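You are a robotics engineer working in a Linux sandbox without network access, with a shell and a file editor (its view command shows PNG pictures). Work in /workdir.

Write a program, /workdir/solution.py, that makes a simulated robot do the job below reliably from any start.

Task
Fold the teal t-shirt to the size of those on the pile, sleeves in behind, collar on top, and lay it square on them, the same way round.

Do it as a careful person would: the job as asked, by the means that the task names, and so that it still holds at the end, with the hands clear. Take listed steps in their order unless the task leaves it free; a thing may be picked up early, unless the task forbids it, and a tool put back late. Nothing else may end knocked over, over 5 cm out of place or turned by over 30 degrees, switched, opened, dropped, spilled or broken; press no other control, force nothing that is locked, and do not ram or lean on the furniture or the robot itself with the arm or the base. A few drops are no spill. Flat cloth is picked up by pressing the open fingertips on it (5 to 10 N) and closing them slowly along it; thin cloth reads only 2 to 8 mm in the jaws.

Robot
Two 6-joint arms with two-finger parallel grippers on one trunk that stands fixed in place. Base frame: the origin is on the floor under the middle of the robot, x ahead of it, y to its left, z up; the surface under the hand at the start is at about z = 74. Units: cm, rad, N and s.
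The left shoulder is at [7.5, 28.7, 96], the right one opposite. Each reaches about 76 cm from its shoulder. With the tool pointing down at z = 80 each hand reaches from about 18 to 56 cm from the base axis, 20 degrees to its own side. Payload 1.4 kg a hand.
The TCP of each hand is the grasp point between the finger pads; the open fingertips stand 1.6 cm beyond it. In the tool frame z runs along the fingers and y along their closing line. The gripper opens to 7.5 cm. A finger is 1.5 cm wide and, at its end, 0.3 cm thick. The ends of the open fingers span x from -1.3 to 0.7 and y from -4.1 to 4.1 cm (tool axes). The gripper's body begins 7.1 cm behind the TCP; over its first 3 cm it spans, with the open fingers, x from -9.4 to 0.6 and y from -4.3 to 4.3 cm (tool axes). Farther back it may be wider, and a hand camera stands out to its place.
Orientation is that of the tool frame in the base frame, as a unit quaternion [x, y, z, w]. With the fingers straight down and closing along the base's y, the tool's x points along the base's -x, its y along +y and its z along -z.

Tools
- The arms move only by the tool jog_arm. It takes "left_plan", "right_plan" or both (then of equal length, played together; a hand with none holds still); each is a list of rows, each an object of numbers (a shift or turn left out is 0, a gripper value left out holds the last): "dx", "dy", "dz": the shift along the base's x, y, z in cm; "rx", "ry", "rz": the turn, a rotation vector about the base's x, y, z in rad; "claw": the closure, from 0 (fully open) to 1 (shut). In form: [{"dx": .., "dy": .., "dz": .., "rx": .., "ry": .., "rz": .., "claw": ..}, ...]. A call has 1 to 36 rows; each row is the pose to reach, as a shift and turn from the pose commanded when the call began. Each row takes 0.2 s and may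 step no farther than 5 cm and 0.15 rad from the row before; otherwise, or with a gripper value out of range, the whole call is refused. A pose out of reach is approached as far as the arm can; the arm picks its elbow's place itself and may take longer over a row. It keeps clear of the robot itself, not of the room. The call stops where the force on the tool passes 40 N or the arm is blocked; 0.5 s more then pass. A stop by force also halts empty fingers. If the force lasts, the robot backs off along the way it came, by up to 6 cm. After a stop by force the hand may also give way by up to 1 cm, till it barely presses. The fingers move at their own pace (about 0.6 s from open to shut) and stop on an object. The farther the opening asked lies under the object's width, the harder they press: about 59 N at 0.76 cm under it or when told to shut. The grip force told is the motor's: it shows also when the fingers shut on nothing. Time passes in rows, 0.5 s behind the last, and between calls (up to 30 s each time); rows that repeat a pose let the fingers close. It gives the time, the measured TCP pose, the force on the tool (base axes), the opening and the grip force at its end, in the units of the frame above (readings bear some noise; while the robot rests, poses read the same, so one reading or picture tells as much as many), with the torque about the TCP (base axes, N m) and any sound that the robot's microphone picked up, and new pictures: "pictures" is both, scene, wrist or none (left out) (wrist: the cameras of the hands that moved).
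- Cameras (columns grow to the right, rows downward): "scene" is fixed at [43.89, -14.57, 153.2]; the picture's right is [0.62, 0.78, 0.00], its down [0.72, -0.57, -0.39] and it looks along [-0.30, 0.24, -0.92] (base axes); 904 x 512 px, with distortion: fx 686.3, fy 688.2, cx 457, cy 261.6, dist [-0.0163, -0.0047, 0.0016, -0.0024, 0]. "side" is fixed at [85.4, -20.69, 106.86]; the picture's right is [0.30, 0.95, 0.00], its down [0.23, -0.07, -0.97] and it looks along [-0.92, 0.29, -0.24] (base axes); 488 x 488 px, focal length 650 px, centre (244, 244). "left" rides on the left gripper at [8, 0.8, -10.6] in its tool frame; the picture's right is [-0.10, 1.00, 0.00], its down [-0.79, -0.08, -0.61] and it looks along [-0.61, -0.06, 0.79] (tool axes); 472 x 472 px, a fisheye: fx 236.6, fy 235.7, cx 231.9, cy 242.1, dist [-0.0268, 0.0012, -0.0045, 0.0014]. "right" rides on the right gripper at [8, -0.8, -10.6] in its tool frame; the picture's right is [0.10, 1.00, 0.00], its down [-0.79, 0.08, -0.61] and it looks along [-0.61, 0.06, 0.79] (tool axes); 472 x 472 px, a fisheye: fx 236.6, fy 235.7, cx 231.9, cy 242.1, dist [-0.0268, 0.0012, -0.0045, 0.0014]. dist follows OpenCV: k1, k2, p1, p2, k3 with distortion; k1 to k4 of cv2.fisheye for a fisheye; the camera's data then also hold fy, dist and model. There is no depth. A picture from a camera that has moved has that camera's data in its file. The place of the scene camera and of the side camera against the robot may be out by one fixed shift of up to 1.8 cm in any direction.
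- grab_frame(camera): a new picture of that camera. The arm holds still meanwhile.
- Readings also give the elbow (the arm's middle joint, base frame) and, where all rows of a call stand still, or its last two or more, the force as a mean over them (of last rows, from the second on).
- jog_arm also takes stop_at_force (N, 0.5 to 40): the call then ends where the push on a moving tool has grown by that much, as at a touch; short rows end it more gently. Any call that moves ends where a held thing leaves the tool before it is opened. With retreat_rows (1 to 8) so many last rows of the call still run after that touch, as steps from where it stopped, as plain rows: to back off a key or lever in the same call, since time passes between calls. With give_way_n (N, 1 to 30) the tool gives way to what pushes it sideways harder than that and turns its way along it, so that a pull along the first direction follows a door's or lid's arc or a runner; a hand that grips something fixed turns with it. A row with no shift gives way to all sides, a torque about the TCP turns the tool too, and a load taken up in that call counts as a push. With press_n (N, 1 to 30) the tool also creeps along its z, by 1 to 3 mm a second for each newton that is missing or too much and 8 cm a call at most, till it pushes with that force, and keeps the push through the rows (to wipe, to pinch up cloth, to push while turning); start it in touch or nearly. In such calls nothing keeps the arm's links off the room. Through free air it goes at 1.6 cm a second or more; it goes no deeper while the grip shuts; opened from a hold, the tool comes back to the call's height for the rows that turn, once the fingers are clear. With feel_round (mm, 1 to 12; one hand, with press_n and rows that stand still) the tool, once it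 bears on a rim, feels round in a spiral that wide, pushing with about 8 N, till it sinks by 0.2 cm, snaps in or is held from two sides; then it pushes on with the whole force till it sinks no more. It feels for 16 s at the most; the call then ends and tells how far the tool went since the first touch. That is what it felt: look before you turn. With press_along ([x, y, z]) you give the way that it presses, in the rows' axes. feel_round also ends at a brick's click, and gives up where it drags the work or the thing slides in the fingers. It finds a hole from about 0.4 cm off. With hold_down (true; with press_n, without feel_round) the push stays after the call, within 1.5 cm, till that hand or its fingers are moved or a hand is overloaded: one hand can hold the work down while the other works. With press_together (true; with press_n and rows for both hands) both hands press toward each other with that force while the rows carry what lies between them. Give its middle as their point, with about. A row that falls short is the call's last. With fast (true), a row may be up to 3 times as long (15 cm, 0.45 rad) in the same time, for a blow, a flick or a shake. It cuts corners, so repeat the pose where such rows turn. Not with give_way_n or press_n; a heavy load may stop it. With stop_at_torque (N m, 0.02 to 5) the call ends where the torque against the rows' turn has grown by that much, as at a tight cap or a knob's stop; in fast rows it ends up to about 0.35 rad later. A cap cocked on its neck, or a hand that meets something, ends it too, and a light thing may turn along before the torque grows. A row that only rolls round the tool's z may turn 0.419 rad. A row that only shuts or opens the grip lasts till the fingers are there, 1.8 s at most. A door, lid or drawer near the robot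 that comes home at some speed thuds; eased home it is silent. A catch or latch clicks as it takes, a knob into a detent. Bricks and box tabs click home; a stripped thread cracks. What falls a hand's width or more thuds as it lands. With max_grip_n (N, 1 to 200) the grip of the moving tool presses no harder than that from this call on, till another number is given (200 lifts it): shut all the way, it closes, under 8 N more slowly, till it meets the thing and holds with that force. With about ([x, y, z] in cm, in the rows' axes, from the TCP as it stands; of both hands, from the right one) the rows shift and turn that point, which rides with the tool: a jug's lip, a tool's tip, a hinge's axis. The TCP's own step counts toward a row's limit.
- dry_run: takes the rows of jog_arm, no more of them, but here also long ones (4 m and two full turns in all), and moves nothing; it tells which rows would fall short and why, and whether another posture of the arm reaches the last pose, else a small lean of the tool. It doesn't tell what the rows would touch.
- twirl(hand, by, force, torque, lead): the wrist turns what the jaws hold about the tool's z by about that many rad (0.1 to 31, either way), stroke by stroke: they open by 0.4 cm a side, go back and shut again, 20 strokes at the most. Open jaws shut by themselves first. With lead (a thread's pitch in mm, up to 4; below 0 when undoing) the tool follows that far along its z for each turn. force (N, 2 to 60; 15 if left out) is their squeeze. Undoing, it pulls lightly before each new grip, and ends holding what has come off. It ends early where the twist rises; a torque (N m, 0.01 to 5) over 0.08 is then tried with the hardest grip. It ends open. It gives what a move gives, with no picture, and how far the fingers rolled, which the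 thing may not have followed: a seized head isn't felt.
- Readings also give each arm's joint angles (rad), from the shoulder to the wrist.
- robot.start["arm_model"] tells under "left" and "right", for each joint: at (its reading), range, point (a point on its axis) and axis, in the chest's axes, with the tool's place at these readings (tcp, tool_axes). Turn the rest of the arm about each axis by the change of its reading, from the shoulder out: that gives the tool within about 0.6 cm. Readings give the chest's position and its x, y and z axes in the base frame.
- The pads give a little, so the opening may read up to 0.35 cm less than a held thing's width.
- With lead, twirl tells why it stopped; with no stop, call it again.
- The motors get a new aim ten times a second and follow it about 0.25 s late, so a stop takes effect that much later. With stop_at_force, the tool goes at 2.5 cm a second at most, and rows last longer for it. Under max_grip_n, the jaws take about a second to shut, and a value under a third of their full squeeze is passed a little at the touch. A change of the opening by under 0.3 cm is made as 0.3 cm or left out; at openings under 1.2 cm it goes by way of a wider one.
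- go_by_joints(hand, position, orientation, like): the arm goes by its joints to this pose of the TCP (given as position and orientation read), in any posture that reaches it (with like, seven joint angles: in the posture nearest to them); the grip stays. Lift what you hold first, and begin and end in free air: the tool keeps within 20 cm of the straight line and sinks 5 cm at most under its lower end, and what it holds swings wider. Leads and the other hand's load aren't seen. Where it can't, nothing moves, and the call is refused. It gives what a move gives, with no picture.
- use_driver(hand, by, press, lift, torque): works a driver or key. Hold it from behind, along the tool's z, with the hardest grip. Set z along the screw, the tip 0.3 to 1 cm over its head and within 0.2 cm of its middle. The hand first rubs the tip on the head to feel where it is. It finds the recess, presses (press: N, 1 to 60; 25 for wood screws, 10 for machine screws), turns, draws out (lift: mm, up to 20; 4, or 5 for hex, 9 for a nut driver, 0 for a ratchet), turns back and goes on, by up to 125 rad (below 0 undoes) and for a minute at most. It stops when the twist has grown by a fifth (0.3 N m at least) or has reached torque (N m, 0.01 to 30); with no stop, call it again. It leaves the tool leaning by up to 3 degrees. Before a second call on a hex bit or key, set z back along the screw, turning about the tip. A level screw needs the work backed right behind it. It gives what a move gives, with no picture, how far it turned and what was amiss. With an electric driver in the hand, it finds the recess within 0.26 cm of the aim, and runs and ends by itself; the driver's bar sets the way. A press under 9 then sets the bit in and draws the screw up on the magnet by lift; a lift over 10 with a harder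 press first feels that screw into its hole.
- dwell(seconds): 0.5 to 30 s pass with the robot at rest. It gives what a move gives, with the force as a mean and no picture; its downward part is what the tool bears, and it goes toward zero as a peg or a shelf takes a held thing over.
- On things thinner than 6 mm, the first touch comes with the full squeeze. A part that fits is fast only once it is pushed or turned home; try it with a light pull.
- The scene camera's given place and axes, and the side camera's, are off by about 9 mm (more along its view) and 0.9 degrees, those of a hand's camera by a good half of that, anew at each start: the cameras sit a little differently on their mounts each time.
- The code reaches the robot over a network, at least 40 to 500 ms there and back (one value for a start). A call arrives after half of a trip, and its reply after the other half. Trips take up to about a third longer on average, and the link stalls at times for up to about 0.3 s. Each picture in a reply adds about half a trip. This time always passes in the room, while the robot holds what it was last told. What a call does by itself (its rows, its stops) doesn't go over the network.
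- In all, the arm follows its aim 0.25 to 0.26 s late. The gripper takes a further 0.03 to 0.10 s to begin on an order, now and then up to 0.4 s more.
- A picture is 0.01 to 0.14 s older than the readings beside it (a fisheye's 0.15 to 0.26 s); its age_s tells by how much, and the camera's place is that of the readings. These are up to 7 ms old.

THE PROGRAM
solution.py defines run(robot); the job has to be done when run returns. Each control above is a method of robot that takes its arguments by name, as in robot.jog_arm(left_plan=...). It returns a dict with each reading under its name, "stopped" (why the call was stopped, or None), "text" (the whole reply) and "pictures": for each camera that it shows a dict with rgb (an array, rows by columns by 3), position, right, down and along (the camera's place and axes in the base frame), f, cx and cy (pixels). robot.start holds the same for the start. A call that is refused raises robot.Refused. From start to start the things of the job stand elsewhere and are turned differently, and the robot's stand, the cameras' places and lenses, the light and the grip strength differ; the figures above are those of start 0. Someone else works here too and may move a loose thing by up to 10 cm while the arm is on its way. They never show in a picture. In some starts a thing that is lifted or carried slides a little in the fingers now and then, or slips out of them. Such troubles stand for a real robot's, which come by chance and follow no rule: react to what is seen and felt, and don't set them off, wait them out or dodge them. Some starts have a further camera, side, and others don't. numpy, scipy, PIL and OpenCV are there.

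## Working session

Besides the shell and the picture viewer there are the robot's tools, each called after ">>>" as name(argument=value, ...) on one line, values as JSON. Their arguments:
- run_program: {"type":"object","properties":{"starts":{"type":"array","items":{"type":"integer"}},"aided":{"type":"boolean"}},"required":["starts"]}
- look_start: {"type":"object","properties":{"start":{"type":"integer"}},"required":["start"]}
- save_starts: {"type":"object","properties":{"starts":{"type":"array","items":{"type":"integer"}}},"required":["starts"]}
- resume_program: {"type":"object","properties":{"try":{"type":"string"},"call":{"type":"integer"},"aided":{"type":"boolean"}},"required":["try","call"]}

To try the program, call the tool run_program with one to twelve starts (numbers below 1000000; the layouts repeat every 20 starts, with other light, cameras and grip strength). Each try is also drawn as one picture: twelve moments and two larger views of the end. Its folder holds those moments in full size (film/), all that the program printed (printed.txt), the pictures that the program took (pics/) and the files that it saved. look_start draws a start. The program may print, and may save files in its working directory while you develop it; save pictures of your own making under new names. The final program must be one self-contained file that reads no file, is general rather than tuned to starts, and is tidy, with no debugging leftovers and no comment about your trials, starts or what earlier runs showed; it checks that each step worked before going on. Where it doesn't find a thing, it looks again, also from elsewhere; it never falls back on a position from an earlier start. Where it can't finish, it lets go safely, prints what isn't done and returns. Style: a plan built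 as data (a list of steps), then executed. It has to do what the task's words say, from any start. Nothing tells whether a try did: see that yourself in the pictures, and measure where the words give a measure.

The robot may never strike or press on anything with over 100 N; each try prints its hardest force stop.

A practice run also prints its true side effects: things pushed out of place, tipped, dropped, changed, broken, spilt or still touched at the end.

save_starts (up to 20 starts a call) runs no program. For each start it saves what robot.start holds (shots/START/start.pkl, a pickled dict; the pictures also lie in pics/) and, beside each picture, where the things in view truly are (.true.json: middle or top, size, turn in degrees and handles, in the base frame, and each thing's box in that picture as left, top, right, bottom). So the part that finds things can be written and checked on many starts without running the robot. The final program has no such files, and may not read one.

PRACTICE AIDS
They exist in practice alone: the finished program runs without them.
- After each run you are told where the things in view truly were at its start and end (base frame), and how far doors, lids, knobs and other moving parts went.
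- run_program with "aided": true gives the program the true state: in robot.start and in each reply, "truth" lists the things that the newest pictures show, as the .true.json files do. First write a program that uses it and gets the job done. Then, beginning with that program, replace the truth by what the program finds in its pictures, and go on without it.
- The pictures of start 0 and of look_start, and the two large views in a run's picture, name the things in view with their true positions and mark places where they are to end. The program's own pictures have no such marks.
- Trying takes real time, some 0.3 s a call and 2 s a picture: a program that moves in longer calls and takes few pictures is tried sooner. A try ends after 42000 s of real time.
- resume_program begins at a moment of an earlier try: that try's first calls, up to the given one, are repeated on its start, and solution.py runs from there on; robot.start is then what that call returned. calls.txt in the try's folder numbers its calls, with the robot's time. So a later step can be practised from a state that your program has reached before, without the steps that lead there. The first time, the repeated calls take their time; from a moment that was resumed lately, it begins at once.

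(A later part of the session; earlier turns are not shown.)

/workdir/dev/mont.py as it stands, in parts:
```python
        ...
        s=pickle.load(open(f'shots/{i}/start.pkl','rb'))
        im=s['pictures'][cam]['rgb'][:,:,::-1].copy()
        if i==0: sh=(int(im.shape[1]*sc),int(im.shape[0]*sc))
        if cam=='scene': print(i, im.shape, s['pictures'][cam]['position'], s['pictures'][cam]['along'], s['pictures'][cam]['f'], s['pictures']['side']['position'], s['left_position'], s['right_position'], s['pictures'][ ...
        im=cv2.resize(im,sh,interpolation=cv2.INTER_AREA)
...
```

View /workdir/view/m_scene.jpg

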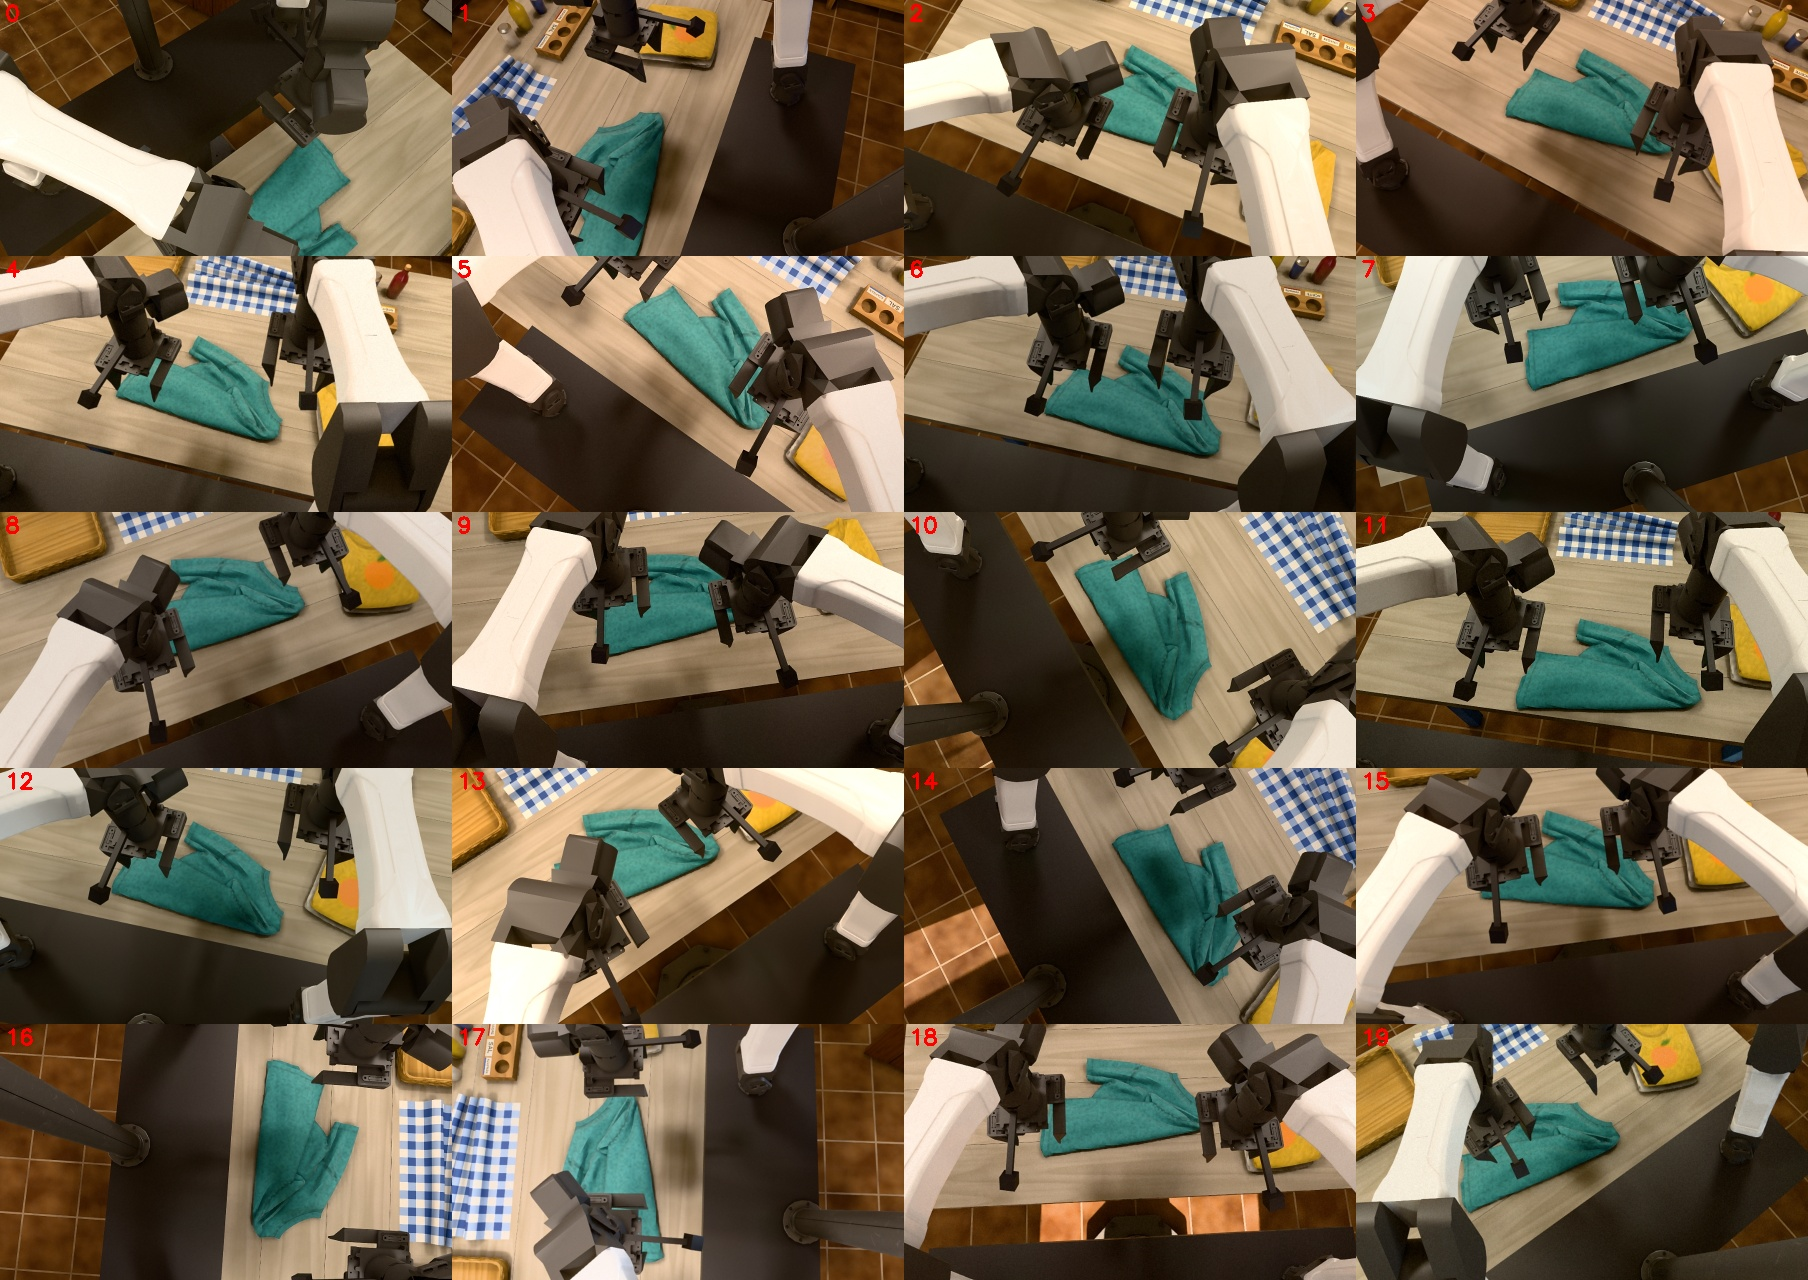

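View /workdir/view/m_right.jpg

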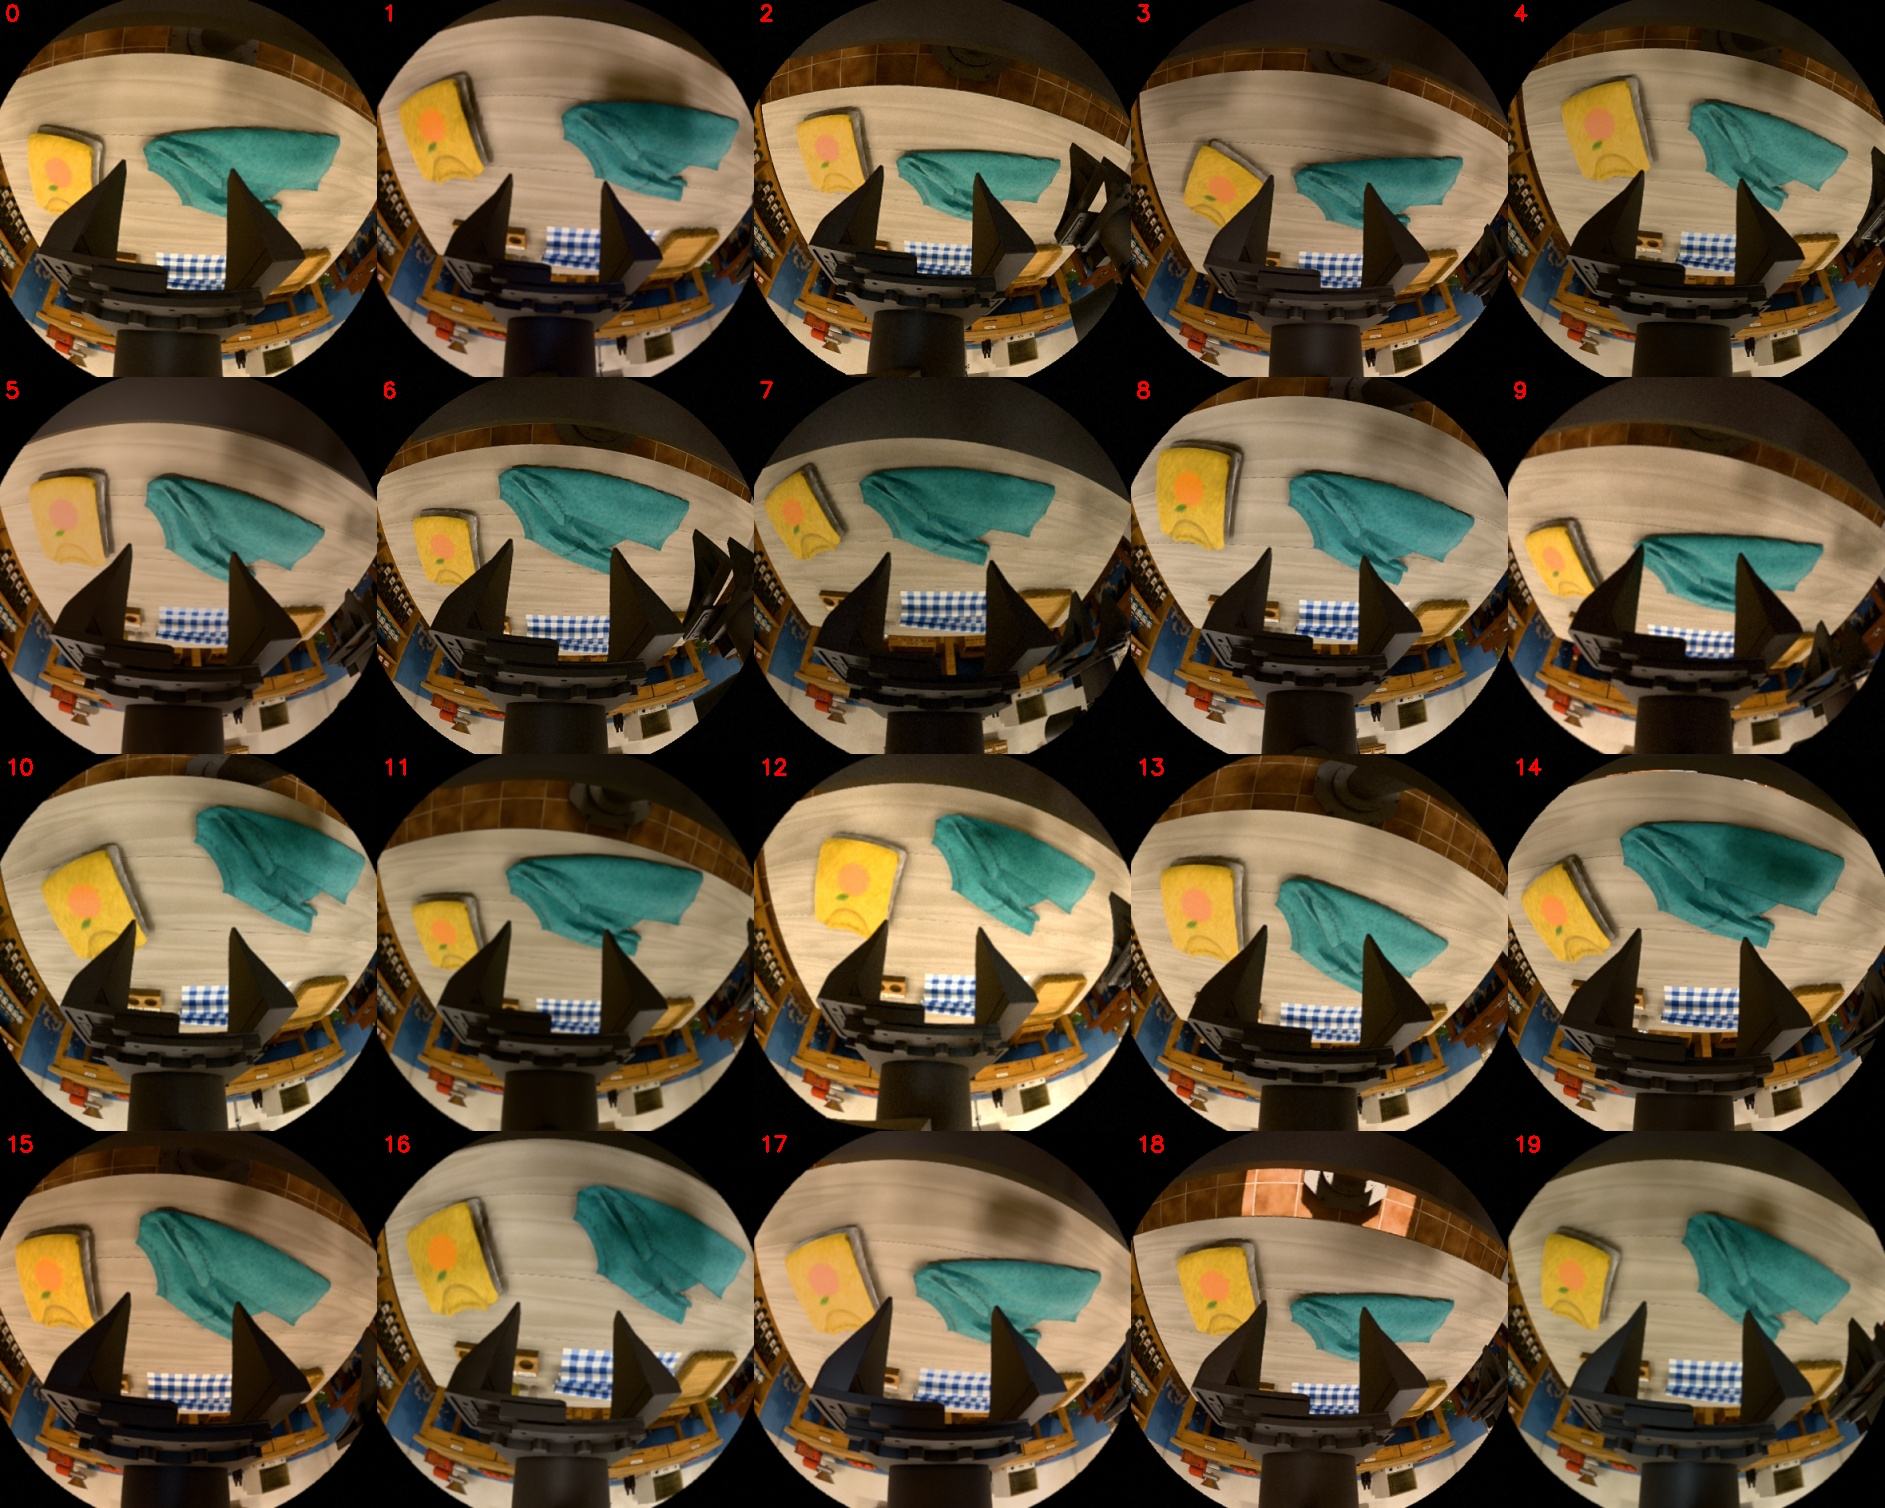

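```bash
cd /workdir; cat > dev/geo.py <<'E'
import cv2, numpy as np, pickle, json
def project(cam, P):
    P=np.asarray(P,float); d=P-np.asarray(cam['position'])
    x=d@np.asarray(cam['right']); y=d@np.asarray(cam['down']); z=d@np.asarray(cam['along'])
    fy=cam.get('fy',cam['f']); k=cam.get('dist')
    if cam.get('model')=='fisheye':
        r=np.hypot(x,y)+1e-9; th=np.arctan2(r,z); t2=th*th
        td=th*(1+t2*(k[0]+t2*(k[1]+t2*(k[2]+t2*k[3]))))
        u,v=x/r*td,y/r*td
    else:
        u,v=x/z,y/z
        if k is not None:
            r2=u*u+v*v; s=1+r2*(k[0]+r2*(k[1]+r2*k[4]))
            u,v=u*s+2*k[2]*u*v+k[3]*(r2+2*u*u), v*s+k[2]*(r2+2*v*v)+2*k[3]*u*v
    return np.stack([cam['cx']+cam['f']*u,cam['cy']+fy*v],-1)
def ortho(cam, x0,x1,y0,y1,ppc,z=74.5):
    xs=x1-np.arange(int((x1-x0)*ppc))/ppc; ys=y1-np.arange(int((y1-y0)*ppc))/ppc
    X,Y=np.meshgrid(xs,ys,indexing='ij')
    uv=project(cam,np.stack([X,Y,np.full_like(X,z)],-1)).astype(np.float32)
    return cv2.remap(np.ascontiguousarray(cam['rgb'][:,:,::-1]),uv[...,0],uv[...,1],cv2.INTER_CUBIC)
def grid(im,x0,x1,y0,y1,ppc,step=10):
    im=im.copy()
    for x in range(int(np.ceil(x0/step))*step,int(x1)+1,step):
        for y in range(int(np.ceil(y0/step))*step,int(y1)+1,step):
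            cv2.drawMarker(im,(int((y1-y)*ppc),int((x1-x)*ppc)),(0,0,255),cv2.MARKER_CROSS,6)
        cv2.putText(im,str(x),(2,int((x1-x)*ppc)+4),0,0.4,(0,0,255),1)
    for y in range(int(np.ceil(y0/step))*step,int(y1)+1,step):
        cv2.putText(im,str(y),(int((y1-y)*ppc)-8,im.shape[0]-4),0,0.4,(0,0,255),1)
    return im
def truth(d,n='000'):
    import glob
    seen={}
    for f in glob.glob(f'{d}/pics/{n}_*.true.json'):
        for t in json.load(open(f))['things']: seen[t['name']]=t
    return seen
E
cat > dev/o1.py <<'E'
import sys; sys.path.insert(0,'dev')
from geo import *
s=pickle.load(open('shots/16/start.pkl','rb')); T=truth('shots/16')['teal t-shirt']
B=(18,52,-24,30,26)
im=ortho(s['pictures']['scene'],*B,z=75)
im=np.clip((im/255.)**0.75*255*1.15,0,255).astype(np.uint8)
im=grid(im,*B,step=5)
for i,p in enumerate(T['own_corners']+[T['neck']]):
    c=(int((B[3]-p[1])*B[4]),int((B[1]-p[0])*B[4])); cv2.circle(im,c,5,(255,0,255),2); cv2.putText(im,str(i),c,0,0.7,(255,0,255),2)
cv2.imwrite('view/a.jpg',im)
E
python3 dev/o1.py
```

```text
(no output)
```

View /workdir/view/a.jpg

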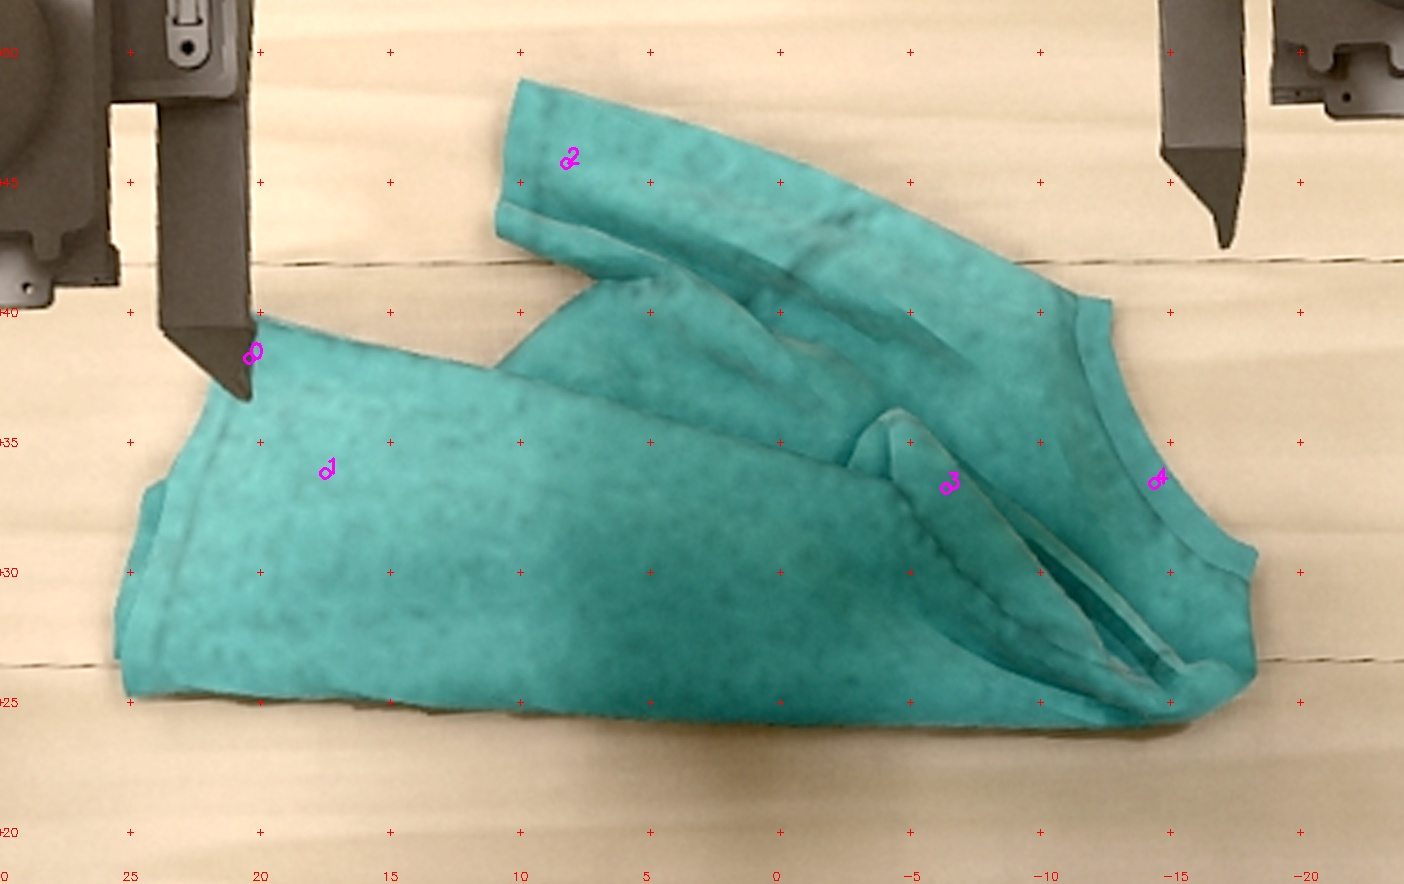

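>>> look_start(start=1)

```text
time_s: 0.0
left_position: [31.55, 10.26, 96.08]
left_orientation: [0.01, 1.0, -0.01, 0.001]
left_wrist_force: [0.0, 0.5, -0.7]
left_ft_torque: [0.02, 0.02, 0.01]
left_grip_width: 7.51
left_grasp_force: 0.2
left_joint angles: [0.576, 0.323, 0.0, 1.524, 1.281, 1.555, 0.559]
left_elbow: [14.7, 24.3, 120.99]
right_position: [33.55, -20.77, 96.03]
right_orientation: [-0.003, 1.0, 0.01, 0.004]
right_wrist_force: [0.0, -0.4, 0.2]
right_ft_torque: [-0.01, -0.03, 0.01]
right_grip_width: 7.51
right_grasp_force: 0.1
right_joint angles: [0.274, 0.222, 0.0, 1.655, 1.253, 1.553, 0.267]
right_elbow: [13.51, -27.9, 121.8]
chest position: [-0.02, 0.02, 96.01]
chest axes: [[1.0, -0.0004, 0.0], [0.0004, 1.0, 0.0], [0.0, 0.0, 1.0]]
pictures: runs/002_start1/pics/000_scene.png, runs/002_start1/pics/000_right.png, runs/002_start1/pics/000_left.png, runs/002_start1/pics/000_side.png
```

```bash
cd /workdir; which gcc g++ cc clang; python3 -m pip list 2>/dev/null | head -30
cat > dev/kin.py <<'E'
import numpy as np, pickle
from scipy.spatial.transform import Rotation as Rot
from scipy.optimize import least_squares
class Kin:
    def __init__(s, m, chest=(0,0,96)):
        s.idx=[0,1,3,4,5,6]
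        s.at=np.array(m['at'])[s.idx]; s.rng=np.array(m['range'])[s.idx]
        s.pt=np.array(m['point'])[s.idx]+chest; s.ax=np.array(m['axis'])[s.idx]; s.ax/=np.linalg.norm(s.ax,axis=1)[:,None]
        s.tcp=np.array(m['tcp'])+chest; s.R=Rot.from_matrix(np.array(m['tool_axes']).T).as_matrix()
    def fk(s,q,full=False):
        R=np.eye(3); t=np.zeros(3); P=[];A=[]
        for i in range(6):
            P.append(R@s.pt[i]+t); A.append(R@s.ax[i])
            Ri=Rot.from_rotvec(s.ax[i]*(q[i]-s.at[i])).as_matrix()
            t=t+R@(s.pt[i]-Ri@s.pt[i]); R=R@Ri
        if full: return R@s.tcp+t,R@s.R,np.array(P),np.array(A)
        return R@s.tcp+t,R@s.R
    def ik(s,p,R,q0=None,n=40):
        q=(s.at if q0 is None else q0).copy()
        for _ in range(n):
            pp,RR,P,A=s.fk(q,True)
            e=np.r_[p-pp,20*Rot.from_matrix(R@RR.T).as_rotvec()]
            if np.abs(e).max()<0.01: break
            J=np.vstack([np.cross(A,pp-P).T,20*A.T])
            dq=np.linalg.solve(J.T@J+1.0*np.eye(6),J.T@e); dq*=min(1,0.4/np.abs(dq).max())
            q=np.clip(q+dq,s.rng[:,0],s.rng[:,1])
        return q,np.linalg.norm(e)
DOWN=np.diag([-1.,1,-1])
def ori(yaw=0,lean=0,head=0):
    # lean: fingers point toward heading 'head' by 'lean' deg
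    h=np.radians(head)
    return Rot.from_rotvec(np.radians(lean)*np.array([np.sin(h),-np.cos(h),0])).as_matrix()@Rot.from_euler('z',yaw,degrees=True).as_matrix()@DOWN
if __name__=='__main__':
    s=pickle.load(open('shots/0/start.pkl','rb'))
    K=Kin(s['arm_model']['right'])
    for z in (75.5,85,100,110,120,130):
        for lean in (-20,0,15,30,45,60,90):
            ok=[]
            for r in range(4,80,2):
                q,e=K.ik(np.array([6+r,-30,z]),ori(0,lean,0),np.array([0,0.4,1.5,1.1,1.57,0]))
                if e<0.1: ok.append(r)
            print(z,lean,(ok[0],ok[-1]) if ok else None, end=' | ')
        print()
E
python3 dev/kin.py
cat > dev/o2.py <<'E'
import sys; sys.path.insert(0,'dev')
from geo import *
ims=[]
for i,c in ((16,'scene'),(2,'scene'),(16,'left'),(16,'right')):
    s=pickle.load(open(f'shots/{i}/start.pkl','rb'))
    B=(0,90,-75,75,6)
    ims.append(grid(ortho(s['pictures'][c],*B,z=74),*B))
cv2.imwrite('view/a.jpg',np.vstack([np.hstack(ims[:2]),np.hstack(ims[2:])]))
E
python3 dev/o2.py
```

```text
75.5 -20 (4, 40) | 75.5 0 (6, 48) | 75.5 15 (12, 54) | 75.5 30 (20, 60) | 75.5 45 (26, 66) | 75.5 60 (32, 72) | 75.5 90 (58, 74) | 
85 -20 (4, 36) | 85 0 (4, 46) | 85 15 (4, 54) | 85 30 (8, 60) | 85 45 (14, 66) | 85 60 (28, 72) | 85 90 (54, 76) | 
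100 -20 None | 100 0 (10, 34) | 100 15 (8, 46) | 100 30 (6, 54) | 100 45 (4, 60) | 100 60 (12, 68) | 100 90 (24, 76) | 
110 -20 None | 110 0 None | 110 15 None | 110 30 (12, 46) | 110 45 (8, 54) | 110 60 (4, 62) | 110 90 (18, 74) | 
120 -20 None | 120 0 None | 120 15 None | 120 30 None | 120 45 (18, 42) | 120 60 (8, 52) | 120 90 (4, 68) | 
130 -20 None | 130 0 None | 130 15 None | 130 30 None | 130 45 None | 130 60 (24, 32) | 130 90 (4, 60) | which: no gcc in (/usr/local/sbin:/usr/local/bin:/usr/sbin:/usr/bin:/sbin:/bin)
which: no g++ in (/usr/local/sbin:/usr/local/bin:/usr/sbin:/usr/bin:/sbin:/bin)
which: no cc in (/usr/local/sbin:/usr/local/bin:/usr/sbin:/usr/bin:/sbin:/bin)
which: no clang in (/usr/local/sbin:/usr/local/bin:/usr/sbin:/usr/bin:/sbin:/bin)
```

View /workdir/view/a.jpg

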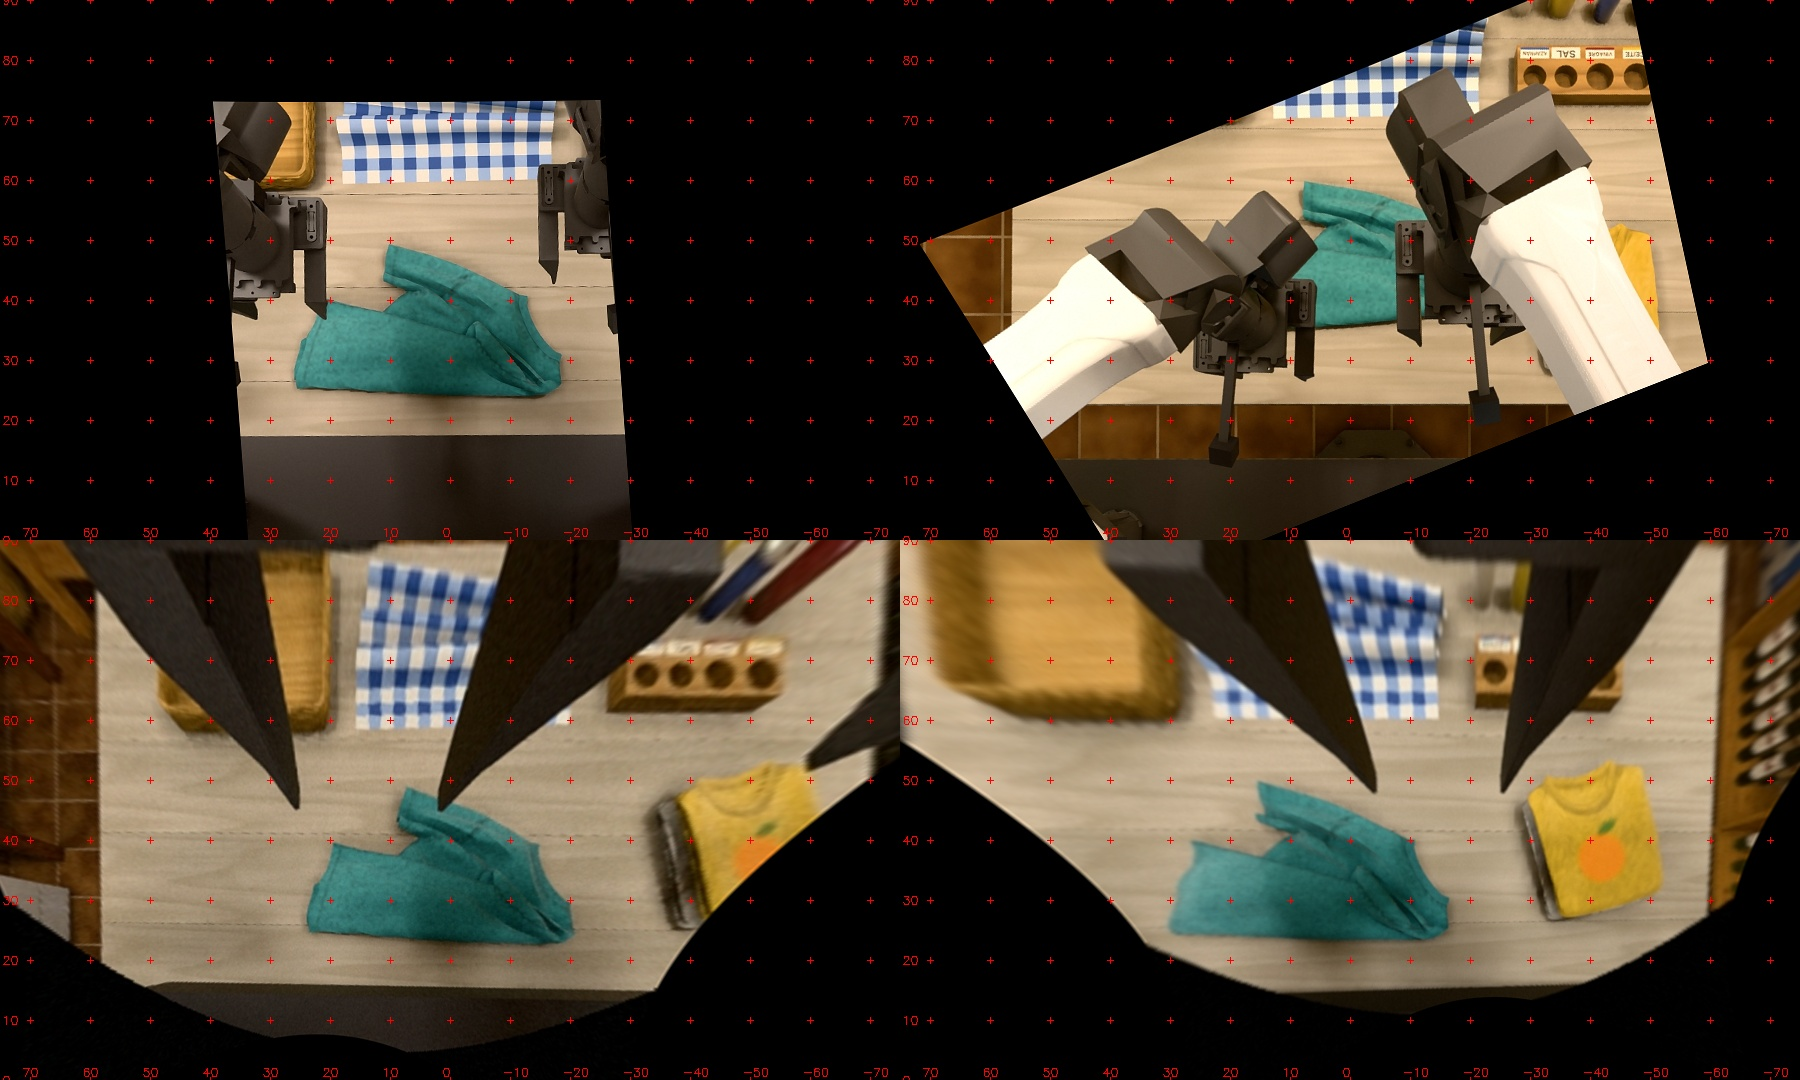

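```bash
cd /workdir; cat > dev/lib.py <<'E'
import numpy as np, cv2, pickle, time, os, json
from scipy.spatial.transform import Rotation as Rot
DOWN=np.diag([-1.,1,-1])
HANDS=('left','right')
def ori(yaw=0,lean=0,head=0):
    h=np.radians(head)
    return Rot.from_rotvec(np.radians(lean)*np.array([np.sin(h),-np.cos(h),0])).as_matrix()@Rot.from_euler('z',yaw,degrees=True).as_matrix()@DOWN
class Bot:
    def __init__(s,robot,verbose=False):
        s.r=robot; s.last=robot.start; s.verbose=verbose
        s.cmd={h:s.pose(h) for h in HANDS}; s.claw={h:1-s.last[h+'_grip_width']/7.51 for h in HANDS}
        s.log=[]; s.t0=time.time()
    def pose(s,h):
        return np.array(s.last[h+'_position'],float),Rot.from_quat(s.last[h+'_orientation']).as_matrix()
    def note(s,tag,rep):
        d={k:v for k,v in rep.items() if k!='pictures'}; d['tag']=tag; d['cmd']=dict(s.cmd)
        d['pictures']=rep.get('pictures',{}); s.log.append(d)
        o=f"[{tag}] t={rep.get('time_s')} real={time.time()-s.t0:.0f} stop={rep.get('stopped')}"
        for h in HANDS:
            if h+'_position' in rep:
                o+=f"\n    {h[0]} p={rep[h+'_position']} err={np.round(np.array(rep[h+'_position'])-s.cmd[h][0],2).tolist()} F={rep[h+'_wrist_force']} w={rep[h+'_grip_width']} g={rep[h+'_grasp_force']}"
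        print(o)
        if s.verbose: print(rep['text'])
    def save(s):
        pickle.dump(s.log,open('log.pkl','wb'))
    def rows(s,paths,tag='rows',**kw):
        n=len(next(iter(paths.values())))
        for a in range(0,n,36):
            plans={}
            for h,path in paths.items():
                p0,R0=s.cmd[h]; plan=[]
                for p,R,c in path[a:a+36]:
                    d=p-p0; r=Rot.from_matrix(R@R0.T).as_rotvec()
                    row=dict(zip(('dx','dy','dz','rx','ry','rz'),map(float,(*d,*r))))
                    if c is not None: row['claw']=float(np.clip(c,0,1)); s.claw[h]=c
                    plan.append(row)
                plans[h+'_plan']=plan; s.cmd[h]=(np.array(p),R)
            k=dict(kw)
            if a+36<n: k.pop('pictures',None)
            s.last=s.r.jog_arm(**plans,**k); s.note(tag,s.last)
            if s.last['stopped']:
                for h in paths: s.cmd[h]=s.pose(h)
                break
        return s.last
    def move(s,tag='move',step=4.0,hold=0,**kw):
        goals={h:kw.pop(h) for h in HANDS if h in kw}
        goals={h:(g if isinstance(g,list) else [g]) for h,g in goals.items()}
        cur={h:(*s.cmd[h],s.claw[h]) for h in goals}; paths={h:[] for h in goals}
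        for i in range(len(next(iter(goals.values())))):
            seg={}; n=1
            for h in goals:
                g=tuple(goals[h][i])+(None,None)
                p=cur[h][0] if g[0] is None else np.array(g[0],float); R=cur[h][1] if g[1] is None else g[1]; c=g[2]
                r=Rot.from_matrix(R@cur[h][1].T).as_rotvec(); seg[h]=(p,R,c,r)
                n=max(n,int(np.ceil(np.linalg.norm(p-cur[h][0])/step-1e-6)),int(np.ceil(np.linalg.norm(r)/0.14)))
            for h,(p,R,c,r) in seg.items():
                p0,R0,c0=cur[h]
                for k in range(1,n+1):
                    paths[h].append((p0+(p-p0)*k/n,Rot.from_rotvec(r*k/n).as_matrix()@R0,None if c is None else c0+(c-c0)*k/n))
                cur[h]=(p,R,c0 if c is None else c)
        for h in paths: paths[h]+= [paths[h][-1]]*hold
        return s.rows(paths,tag,**kw)
    def snap(s,*cams):
        for c in cams:
            rep=s.r.grab_frame(camera=c)
            d={k:v for k,v in rep.items()}; d['tag']='snap'; s.log.append(d)
            if s.verbose: print(rep['text'])
        return rep
E
cat > dev/e1.py <<'E'
def run(robot):
    print(os.getcwd(), os.listdir('.'))
    b=Bot(robot,True)
    try:
        b.move('park',left=((30,42,97),ori()),right=((30,-42,97),ori()),hold=2,pictures='both')
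        b.snap('side')
        b.move('over',left=((48.5,19.5,82),ori(),0.3),hold=2,pictures='both')
        b.move('touch',left=((48.5,19.5,73.5),),step=0.5,stop_at_force=5,pictures='wrist')
        p,R=b.cmd['left']
        b.rows({'left':[(p,R,c) for c in [0.3]*3+list(np.linspace(0.3,1,8))+[1]*3]},'pinch',press_n=6,pictures='both')
        b.cmd['left']=b.pose('left')
        b.move('lift',left=((46,19.5,90),),hold=2,pictures='both')
        b.snap('side')
    finally:
        b.save()
E
cat dev/lib.py dev/e1.py > solution.py
```

```text
(no output)
```

>>> run_program(starts=[18], aided=true)

```text
start 18: the program ran to its end; ended at 29 s after 7 calls; force stops 0; side effects: child tee is still touched; picture: runs/003_start18/film.png
truly, at the start (base frame, cm): teal t-shirt middle [46.9, 3.5, 75.2], its own corners (two of the hem, then the upper outer ends) [[50.9, 21.6, 75.1], [47.0, 18.0, 74.2], [60.2, 10.7, 74.8], [50.2, -5.7, 74.6]], the middle of its top edge [51.6, -13.6, 74.2], 47% lying open; folded yellow t-shirt middle [41.9, -34.5, 77.1], turned -84.0 degrees; folded white t-shirt middle [41.9, -33.8, 75.0], turned -86.0 degrees
truly, at the end (base frame, cm): teal t-shirt middle [46.8, 5.4, 76.2], its own corners (two of the hem, then the upper outer ends) [[48.0, 20.2, 85.3], [47.0, 19.6, 74.2], [60.5, 10.9, 74.8], [50.5, -3.2, 74.7]], the middle of its top edge [51.2, -12.7, 74.2], 42% lying open; folded yellow t-shirt middle [41.9, -34.5, 77.1], turned -84.0 degrees; folded white t-shirt middle [41.9, -33.8, 75.0], turned -86.0 degrees; bread basket middle [84.0, 34.0, 76.0], turned 90.0 degrees; checked napkin middle [83.9, -0.5, 75.3], its own corners [[98.1, 14.2, 74.0], [72.3, 17.0, 74.0], [73.0, -17.0, 74.0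], [89.2, -18.6, 74.0]], 65% lying open
w: [11.0, -32.09, 122.2]
left joints allow a turn about the tool's z of: [2.269, -1.92]
chest position: [-0.01, -0.0, 96.0]
chest axes: [[1.0, 0.0, 0.0001], [0.0, 1.0, 0.0], [-0.0001, 0.0, 1.0]]
stopped in row 17 (left hand): the force on the tool changed by as much as was asked; the commanded pose now lies on the row's line, as far along as the tool got
[pinch] t=25.6 real=244 stop=None
    l p=[49.24, 18.95, 75.66] err=[0.29, -0.63, -0.21] F=[-0.1, 0.7, 7.9] w=0.7 g=6.1
    r p=[29.14, -41.93, 97.3] err=[-0.86, 0.07, 0.3] F=[0.8, -0.9, 0.1] w=7.51 g=0.1
time_s: 25.6
left_position: [49.24, 18.95, 75.66]
left_orientation: [0.006, 1.0, -0.015, 0.014]
left_wrist_force: [-0.1, 0.7, 7.9]
left_mean force: [-1.79, 0.3, 6.98]
left_ft_torque: [-0.11, 0.0, -0.01]
left_grip_width: 0.7
left_grasp_force: 6.1
left_joint angles: [0.22, 1.04, 0.0, 1.161, 0.909, 1.548, 0.209]
left_elbow: [30.18, 24.6, 109.41]
right_position: [29.14, -41.93, 97.3]
right_orientation: [0.005, 1.0, -0.001, -0.014]
right_wrist_force: [0.8, -0.9, 0.1]
right_mean force: [-0.03, 0.05, 0.03]
right_ft_torque: [0.02, 0.04, 0.01]
right_grip_width: 7.51
right_grasp_force: 0.1
right_joint angles: [-0.403, 0.129, 0.0, 1.721, 1.318, 1.583, -0.393]
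right_elbow: [11.0, -32.09, 122.2]
left joints allow a turn about the tool's z of: [2.269, -1.92]
chest position: [-0.01, -0.0, 96.0]
chest axes: [[1.0, 0.0, 0.0001], [0.0, 1.0, 0.0], [-0.0001, 0.0, 1.0]]
[lift] t=27.8 real=277 stop=None
    l p=[45.62, 19.9, 86.17] err=[-0.38, 0.4, -3.83] F=[0.2, -0.6, -1.4] w=0.41 g=52.2
    r p=[29.14, -41.93, 97.3] err=[-0.86, 0.07, 0.3] F=[0.7, -0.2, -0.9] w=7.51 g=0.0
time_s: 27.8
left_position: [45.62, 19.9, 86.17]
left_orientation: [0.007, 1.0, -0.006, -0.005]
left_wrist_force: [0.2, -0.6, -1.4]
left_mean force: [0.12, 0.14, -1.42]
left_ft_torque: [-0.06, -0.03, -0.05]
left_grip_width: 0.41
left_grasp_force: 52.2
left_joint angles: [0.222, 0.778, 0.0, 1.216, 1.154, 1.557, 0.208]
left_elbow: [25.99, 25.51, 114.8]
right_position: [29.14, -41.93, 97.3]
right_orientation: [0.005, 1.0, -0.001, -0.014]
right_wrist_force: [0.7, -0.2, -0.9]
right_mean force: [0.09, -0.03, -0.08]
right_ft_torque: [0.01, 0.01, -0.02]
right_grip_width: 7.51
right_grasp_force: 0.0
right_joint angles: [-0.403, 0.129, 0.0, 1.721, 1.318, 1.583, -0.393]
right_elbow: [11.0, -32.09, 122.2]
left joints allow a turn about the tool's z of: [2.269, -1.92]
chest position: [0.0, -0.0, 96.0]
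chest axes: [[1.0, 0.0, 0.0], [0.0, 1.0, 0.0], [0.0, 0.0, 1.0]]
taken
```

```bash
cd /workdir; ls -R runs/003_start18 | head -80; cat runs/003_start18/calls.txt; grep -v -E "^(right_|chest|left_elbow|left_joint|left_ft)" runs/003_start18/printed.txt | head -80
```

```text
runs/003_start18:
calls.txt
film
film.png
log.pkl
pics
printed.txt
solution.py

runs/003_start18/film:
00_0s.png
01_0s.png
02_2s.png
03_2s.png
04_7s.png
05_7s.png
06_26s.png
07_26s.png
08_28s.png
09_28s.png
10_29s.png
11_29s.png

runs/003_start18/pics:
000_left.json
000_left.png
000_right.json
000_right.png
000_scene.json
000_scene.png
000_side.json
000_side.png
001_left.json
001_left.png
001_right.json
001_right.png
001_scene.json
001_scene.png
002_side.json
002_side.png
003_left.json
003_left.png
003_scene.json
003_scene.png
004_left.json
004_left.png
005_left.json
005_left.png
005_scene.json
005_scene.png
006_left.json
006_left.png
006_scene.json
006_scene.png
007_side.json
007_side.png
1 2.5 s jog_arm
2 3.4 s grab_frame
3 6.5 s jog_arm
4 11.2 s jog_arm
5 25.6 s jog_arm
6 27.8 s jog_arm
7 28.4 s grab_frame
/workdir/runs/003_start18 ['.link', 'solution.py', 'printed.txt', 'pics']
[park] t=2.5 real=8 stop=None
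    l p=[29.93, 41.91, 96.48] err=[-0.07, -0.09, -0.52] F=[-1.6, -1.0, -1.4] w=7.51 g=0.0
    r p=[29.07, -41.9, 97.23] err=[-0.93, 0.1, 0.23] F=[-2.9, 1.7, -0.9] w=7.51 g=0.0
time_s: 2.5
left_position: [29.93, 41.91, 96.48]
left_orientation: [-0.005, 1.0, 0.006, -0.005]
left_wrist_force: [-1.6, -1.0, -1.4]
left_mean force: [-1.1, -0.41, -1.27]
left_grip_width: 7.51
left_grasp_force: 0.0
left joints allow a turn about the tool's z of: [1.745, -2.618]
right joints allow a turn about the tool's z of: [2.618, -1.571]
taken
[over] t=6.5 real=16 stop=None
    l p=[48.82, 19.56, 82.48] err=[0.32, 0.06, 0.48] F=[-5.4, 2.4, -0.8] w=5.19 g=0.1
    r p=[29.12, -41.93, 97.26] err=[-0.88, 0.07, 0.26] F=[-3.2, 1.2, -0.7] w=7.51 g=0.0
time_s: 6.5
left_position: [48.82, 19.56, 82.48]
left_orientation: [0.005, 1.0, -0.001, 0.014]
left_wrist_force: [-5.4, 2.4, -0.8]
left_mean force: [-4.57, 0.93, -0.31]
left_grip_width: 5.19
left_grasp_force: 0.1
left joints allow a turn about the tool's z of: [2.269, -1.745]
[touch] t=11.2 real=42 stop=stopped in row 17 (left hand): the force on the tool changed by as much as was asked; the commanded pose now lies on the row's line, as far along as the tool got
    l p=[48.95, 19.58, 75.87] err=[0.45, 0.08, 2.37] F=[-0.3, 0.5, 3.6] w=5.19 g=0.1
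    r p=[29.14, -41.93, 97.3] err=[-0.86, 0.07, 0.3] F=[0.0, 0.1, -0.2] w=7.51 g=0.1
time_s: 11.2
left_position: [48.95, 19.58, 75.87]
left_orientation: [0.005, 1.0, -0.001, 0.009]
left_wrist_force: [-0.3, 0.5, 3.6]
left_grip_width: 5.19
left_grasp_force: 0.1
left joints allow a turn about the tool's z of: [2.269, -1.92]
stopped in row 17 (left hand): the force on the tool changed by as much as was asked; the commanded pose now lies on the row's line, as far along as the tool got
[pinch] t=25.6 real=244 stop=None
    l p=[49.24, 18.95, 75.66] err=[0.29, -0.63, -0.21] F=[-0.1, 0.7, 7.9] w=0.7 g=6.1
    r p=[29.14, -41.93, 97.3] err=[-0.86, 0.07, 0.3] F=[0.8, -0.9, 0.1] w=7.51 g=0.1
time_s: 25.6
left_position: [49.24, 18.95, 75.66]
left_orientation: [0.006, 1.0, -0.015, 0.014]
left_wrist_force: [-0.1, 0.7, 7.9]
left_mean force: [-1.79, 0.3, 6.98]
left_grip_width: 0.7
left_grasp_force: 6.1
left joints allow a turn about the tool's z of: [2.269, -1.92]
[lift] t=27.8 real=277 stop=None
    l p=[45.62, 19.9, 86.17] err=[-0.38, 0.4, -3.83] F=[0.2, -0.6, -1.4] w=0.41 g=52.2
    r p=[29.14, -41.93, 97.3] err=[-0.86, 0.07, 0.3] F=[0.7, -0.2, -0.9] w=7.51 g=0.0
time_s: 27.8
left_position: [45.62, 19.9, 86.17]
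left_orientation: [0.007, 1.0, -0.006, -0.005]
left_wrist_force: [0.2, -0.6, -1.4]
left_mean force: [0.12, 0.14, -1.42]
left_grip_width: 0.41
left_grasp_force: 52.2
left joints allow a turn about the tool's z of: [2.269, -1.92]
taken
```

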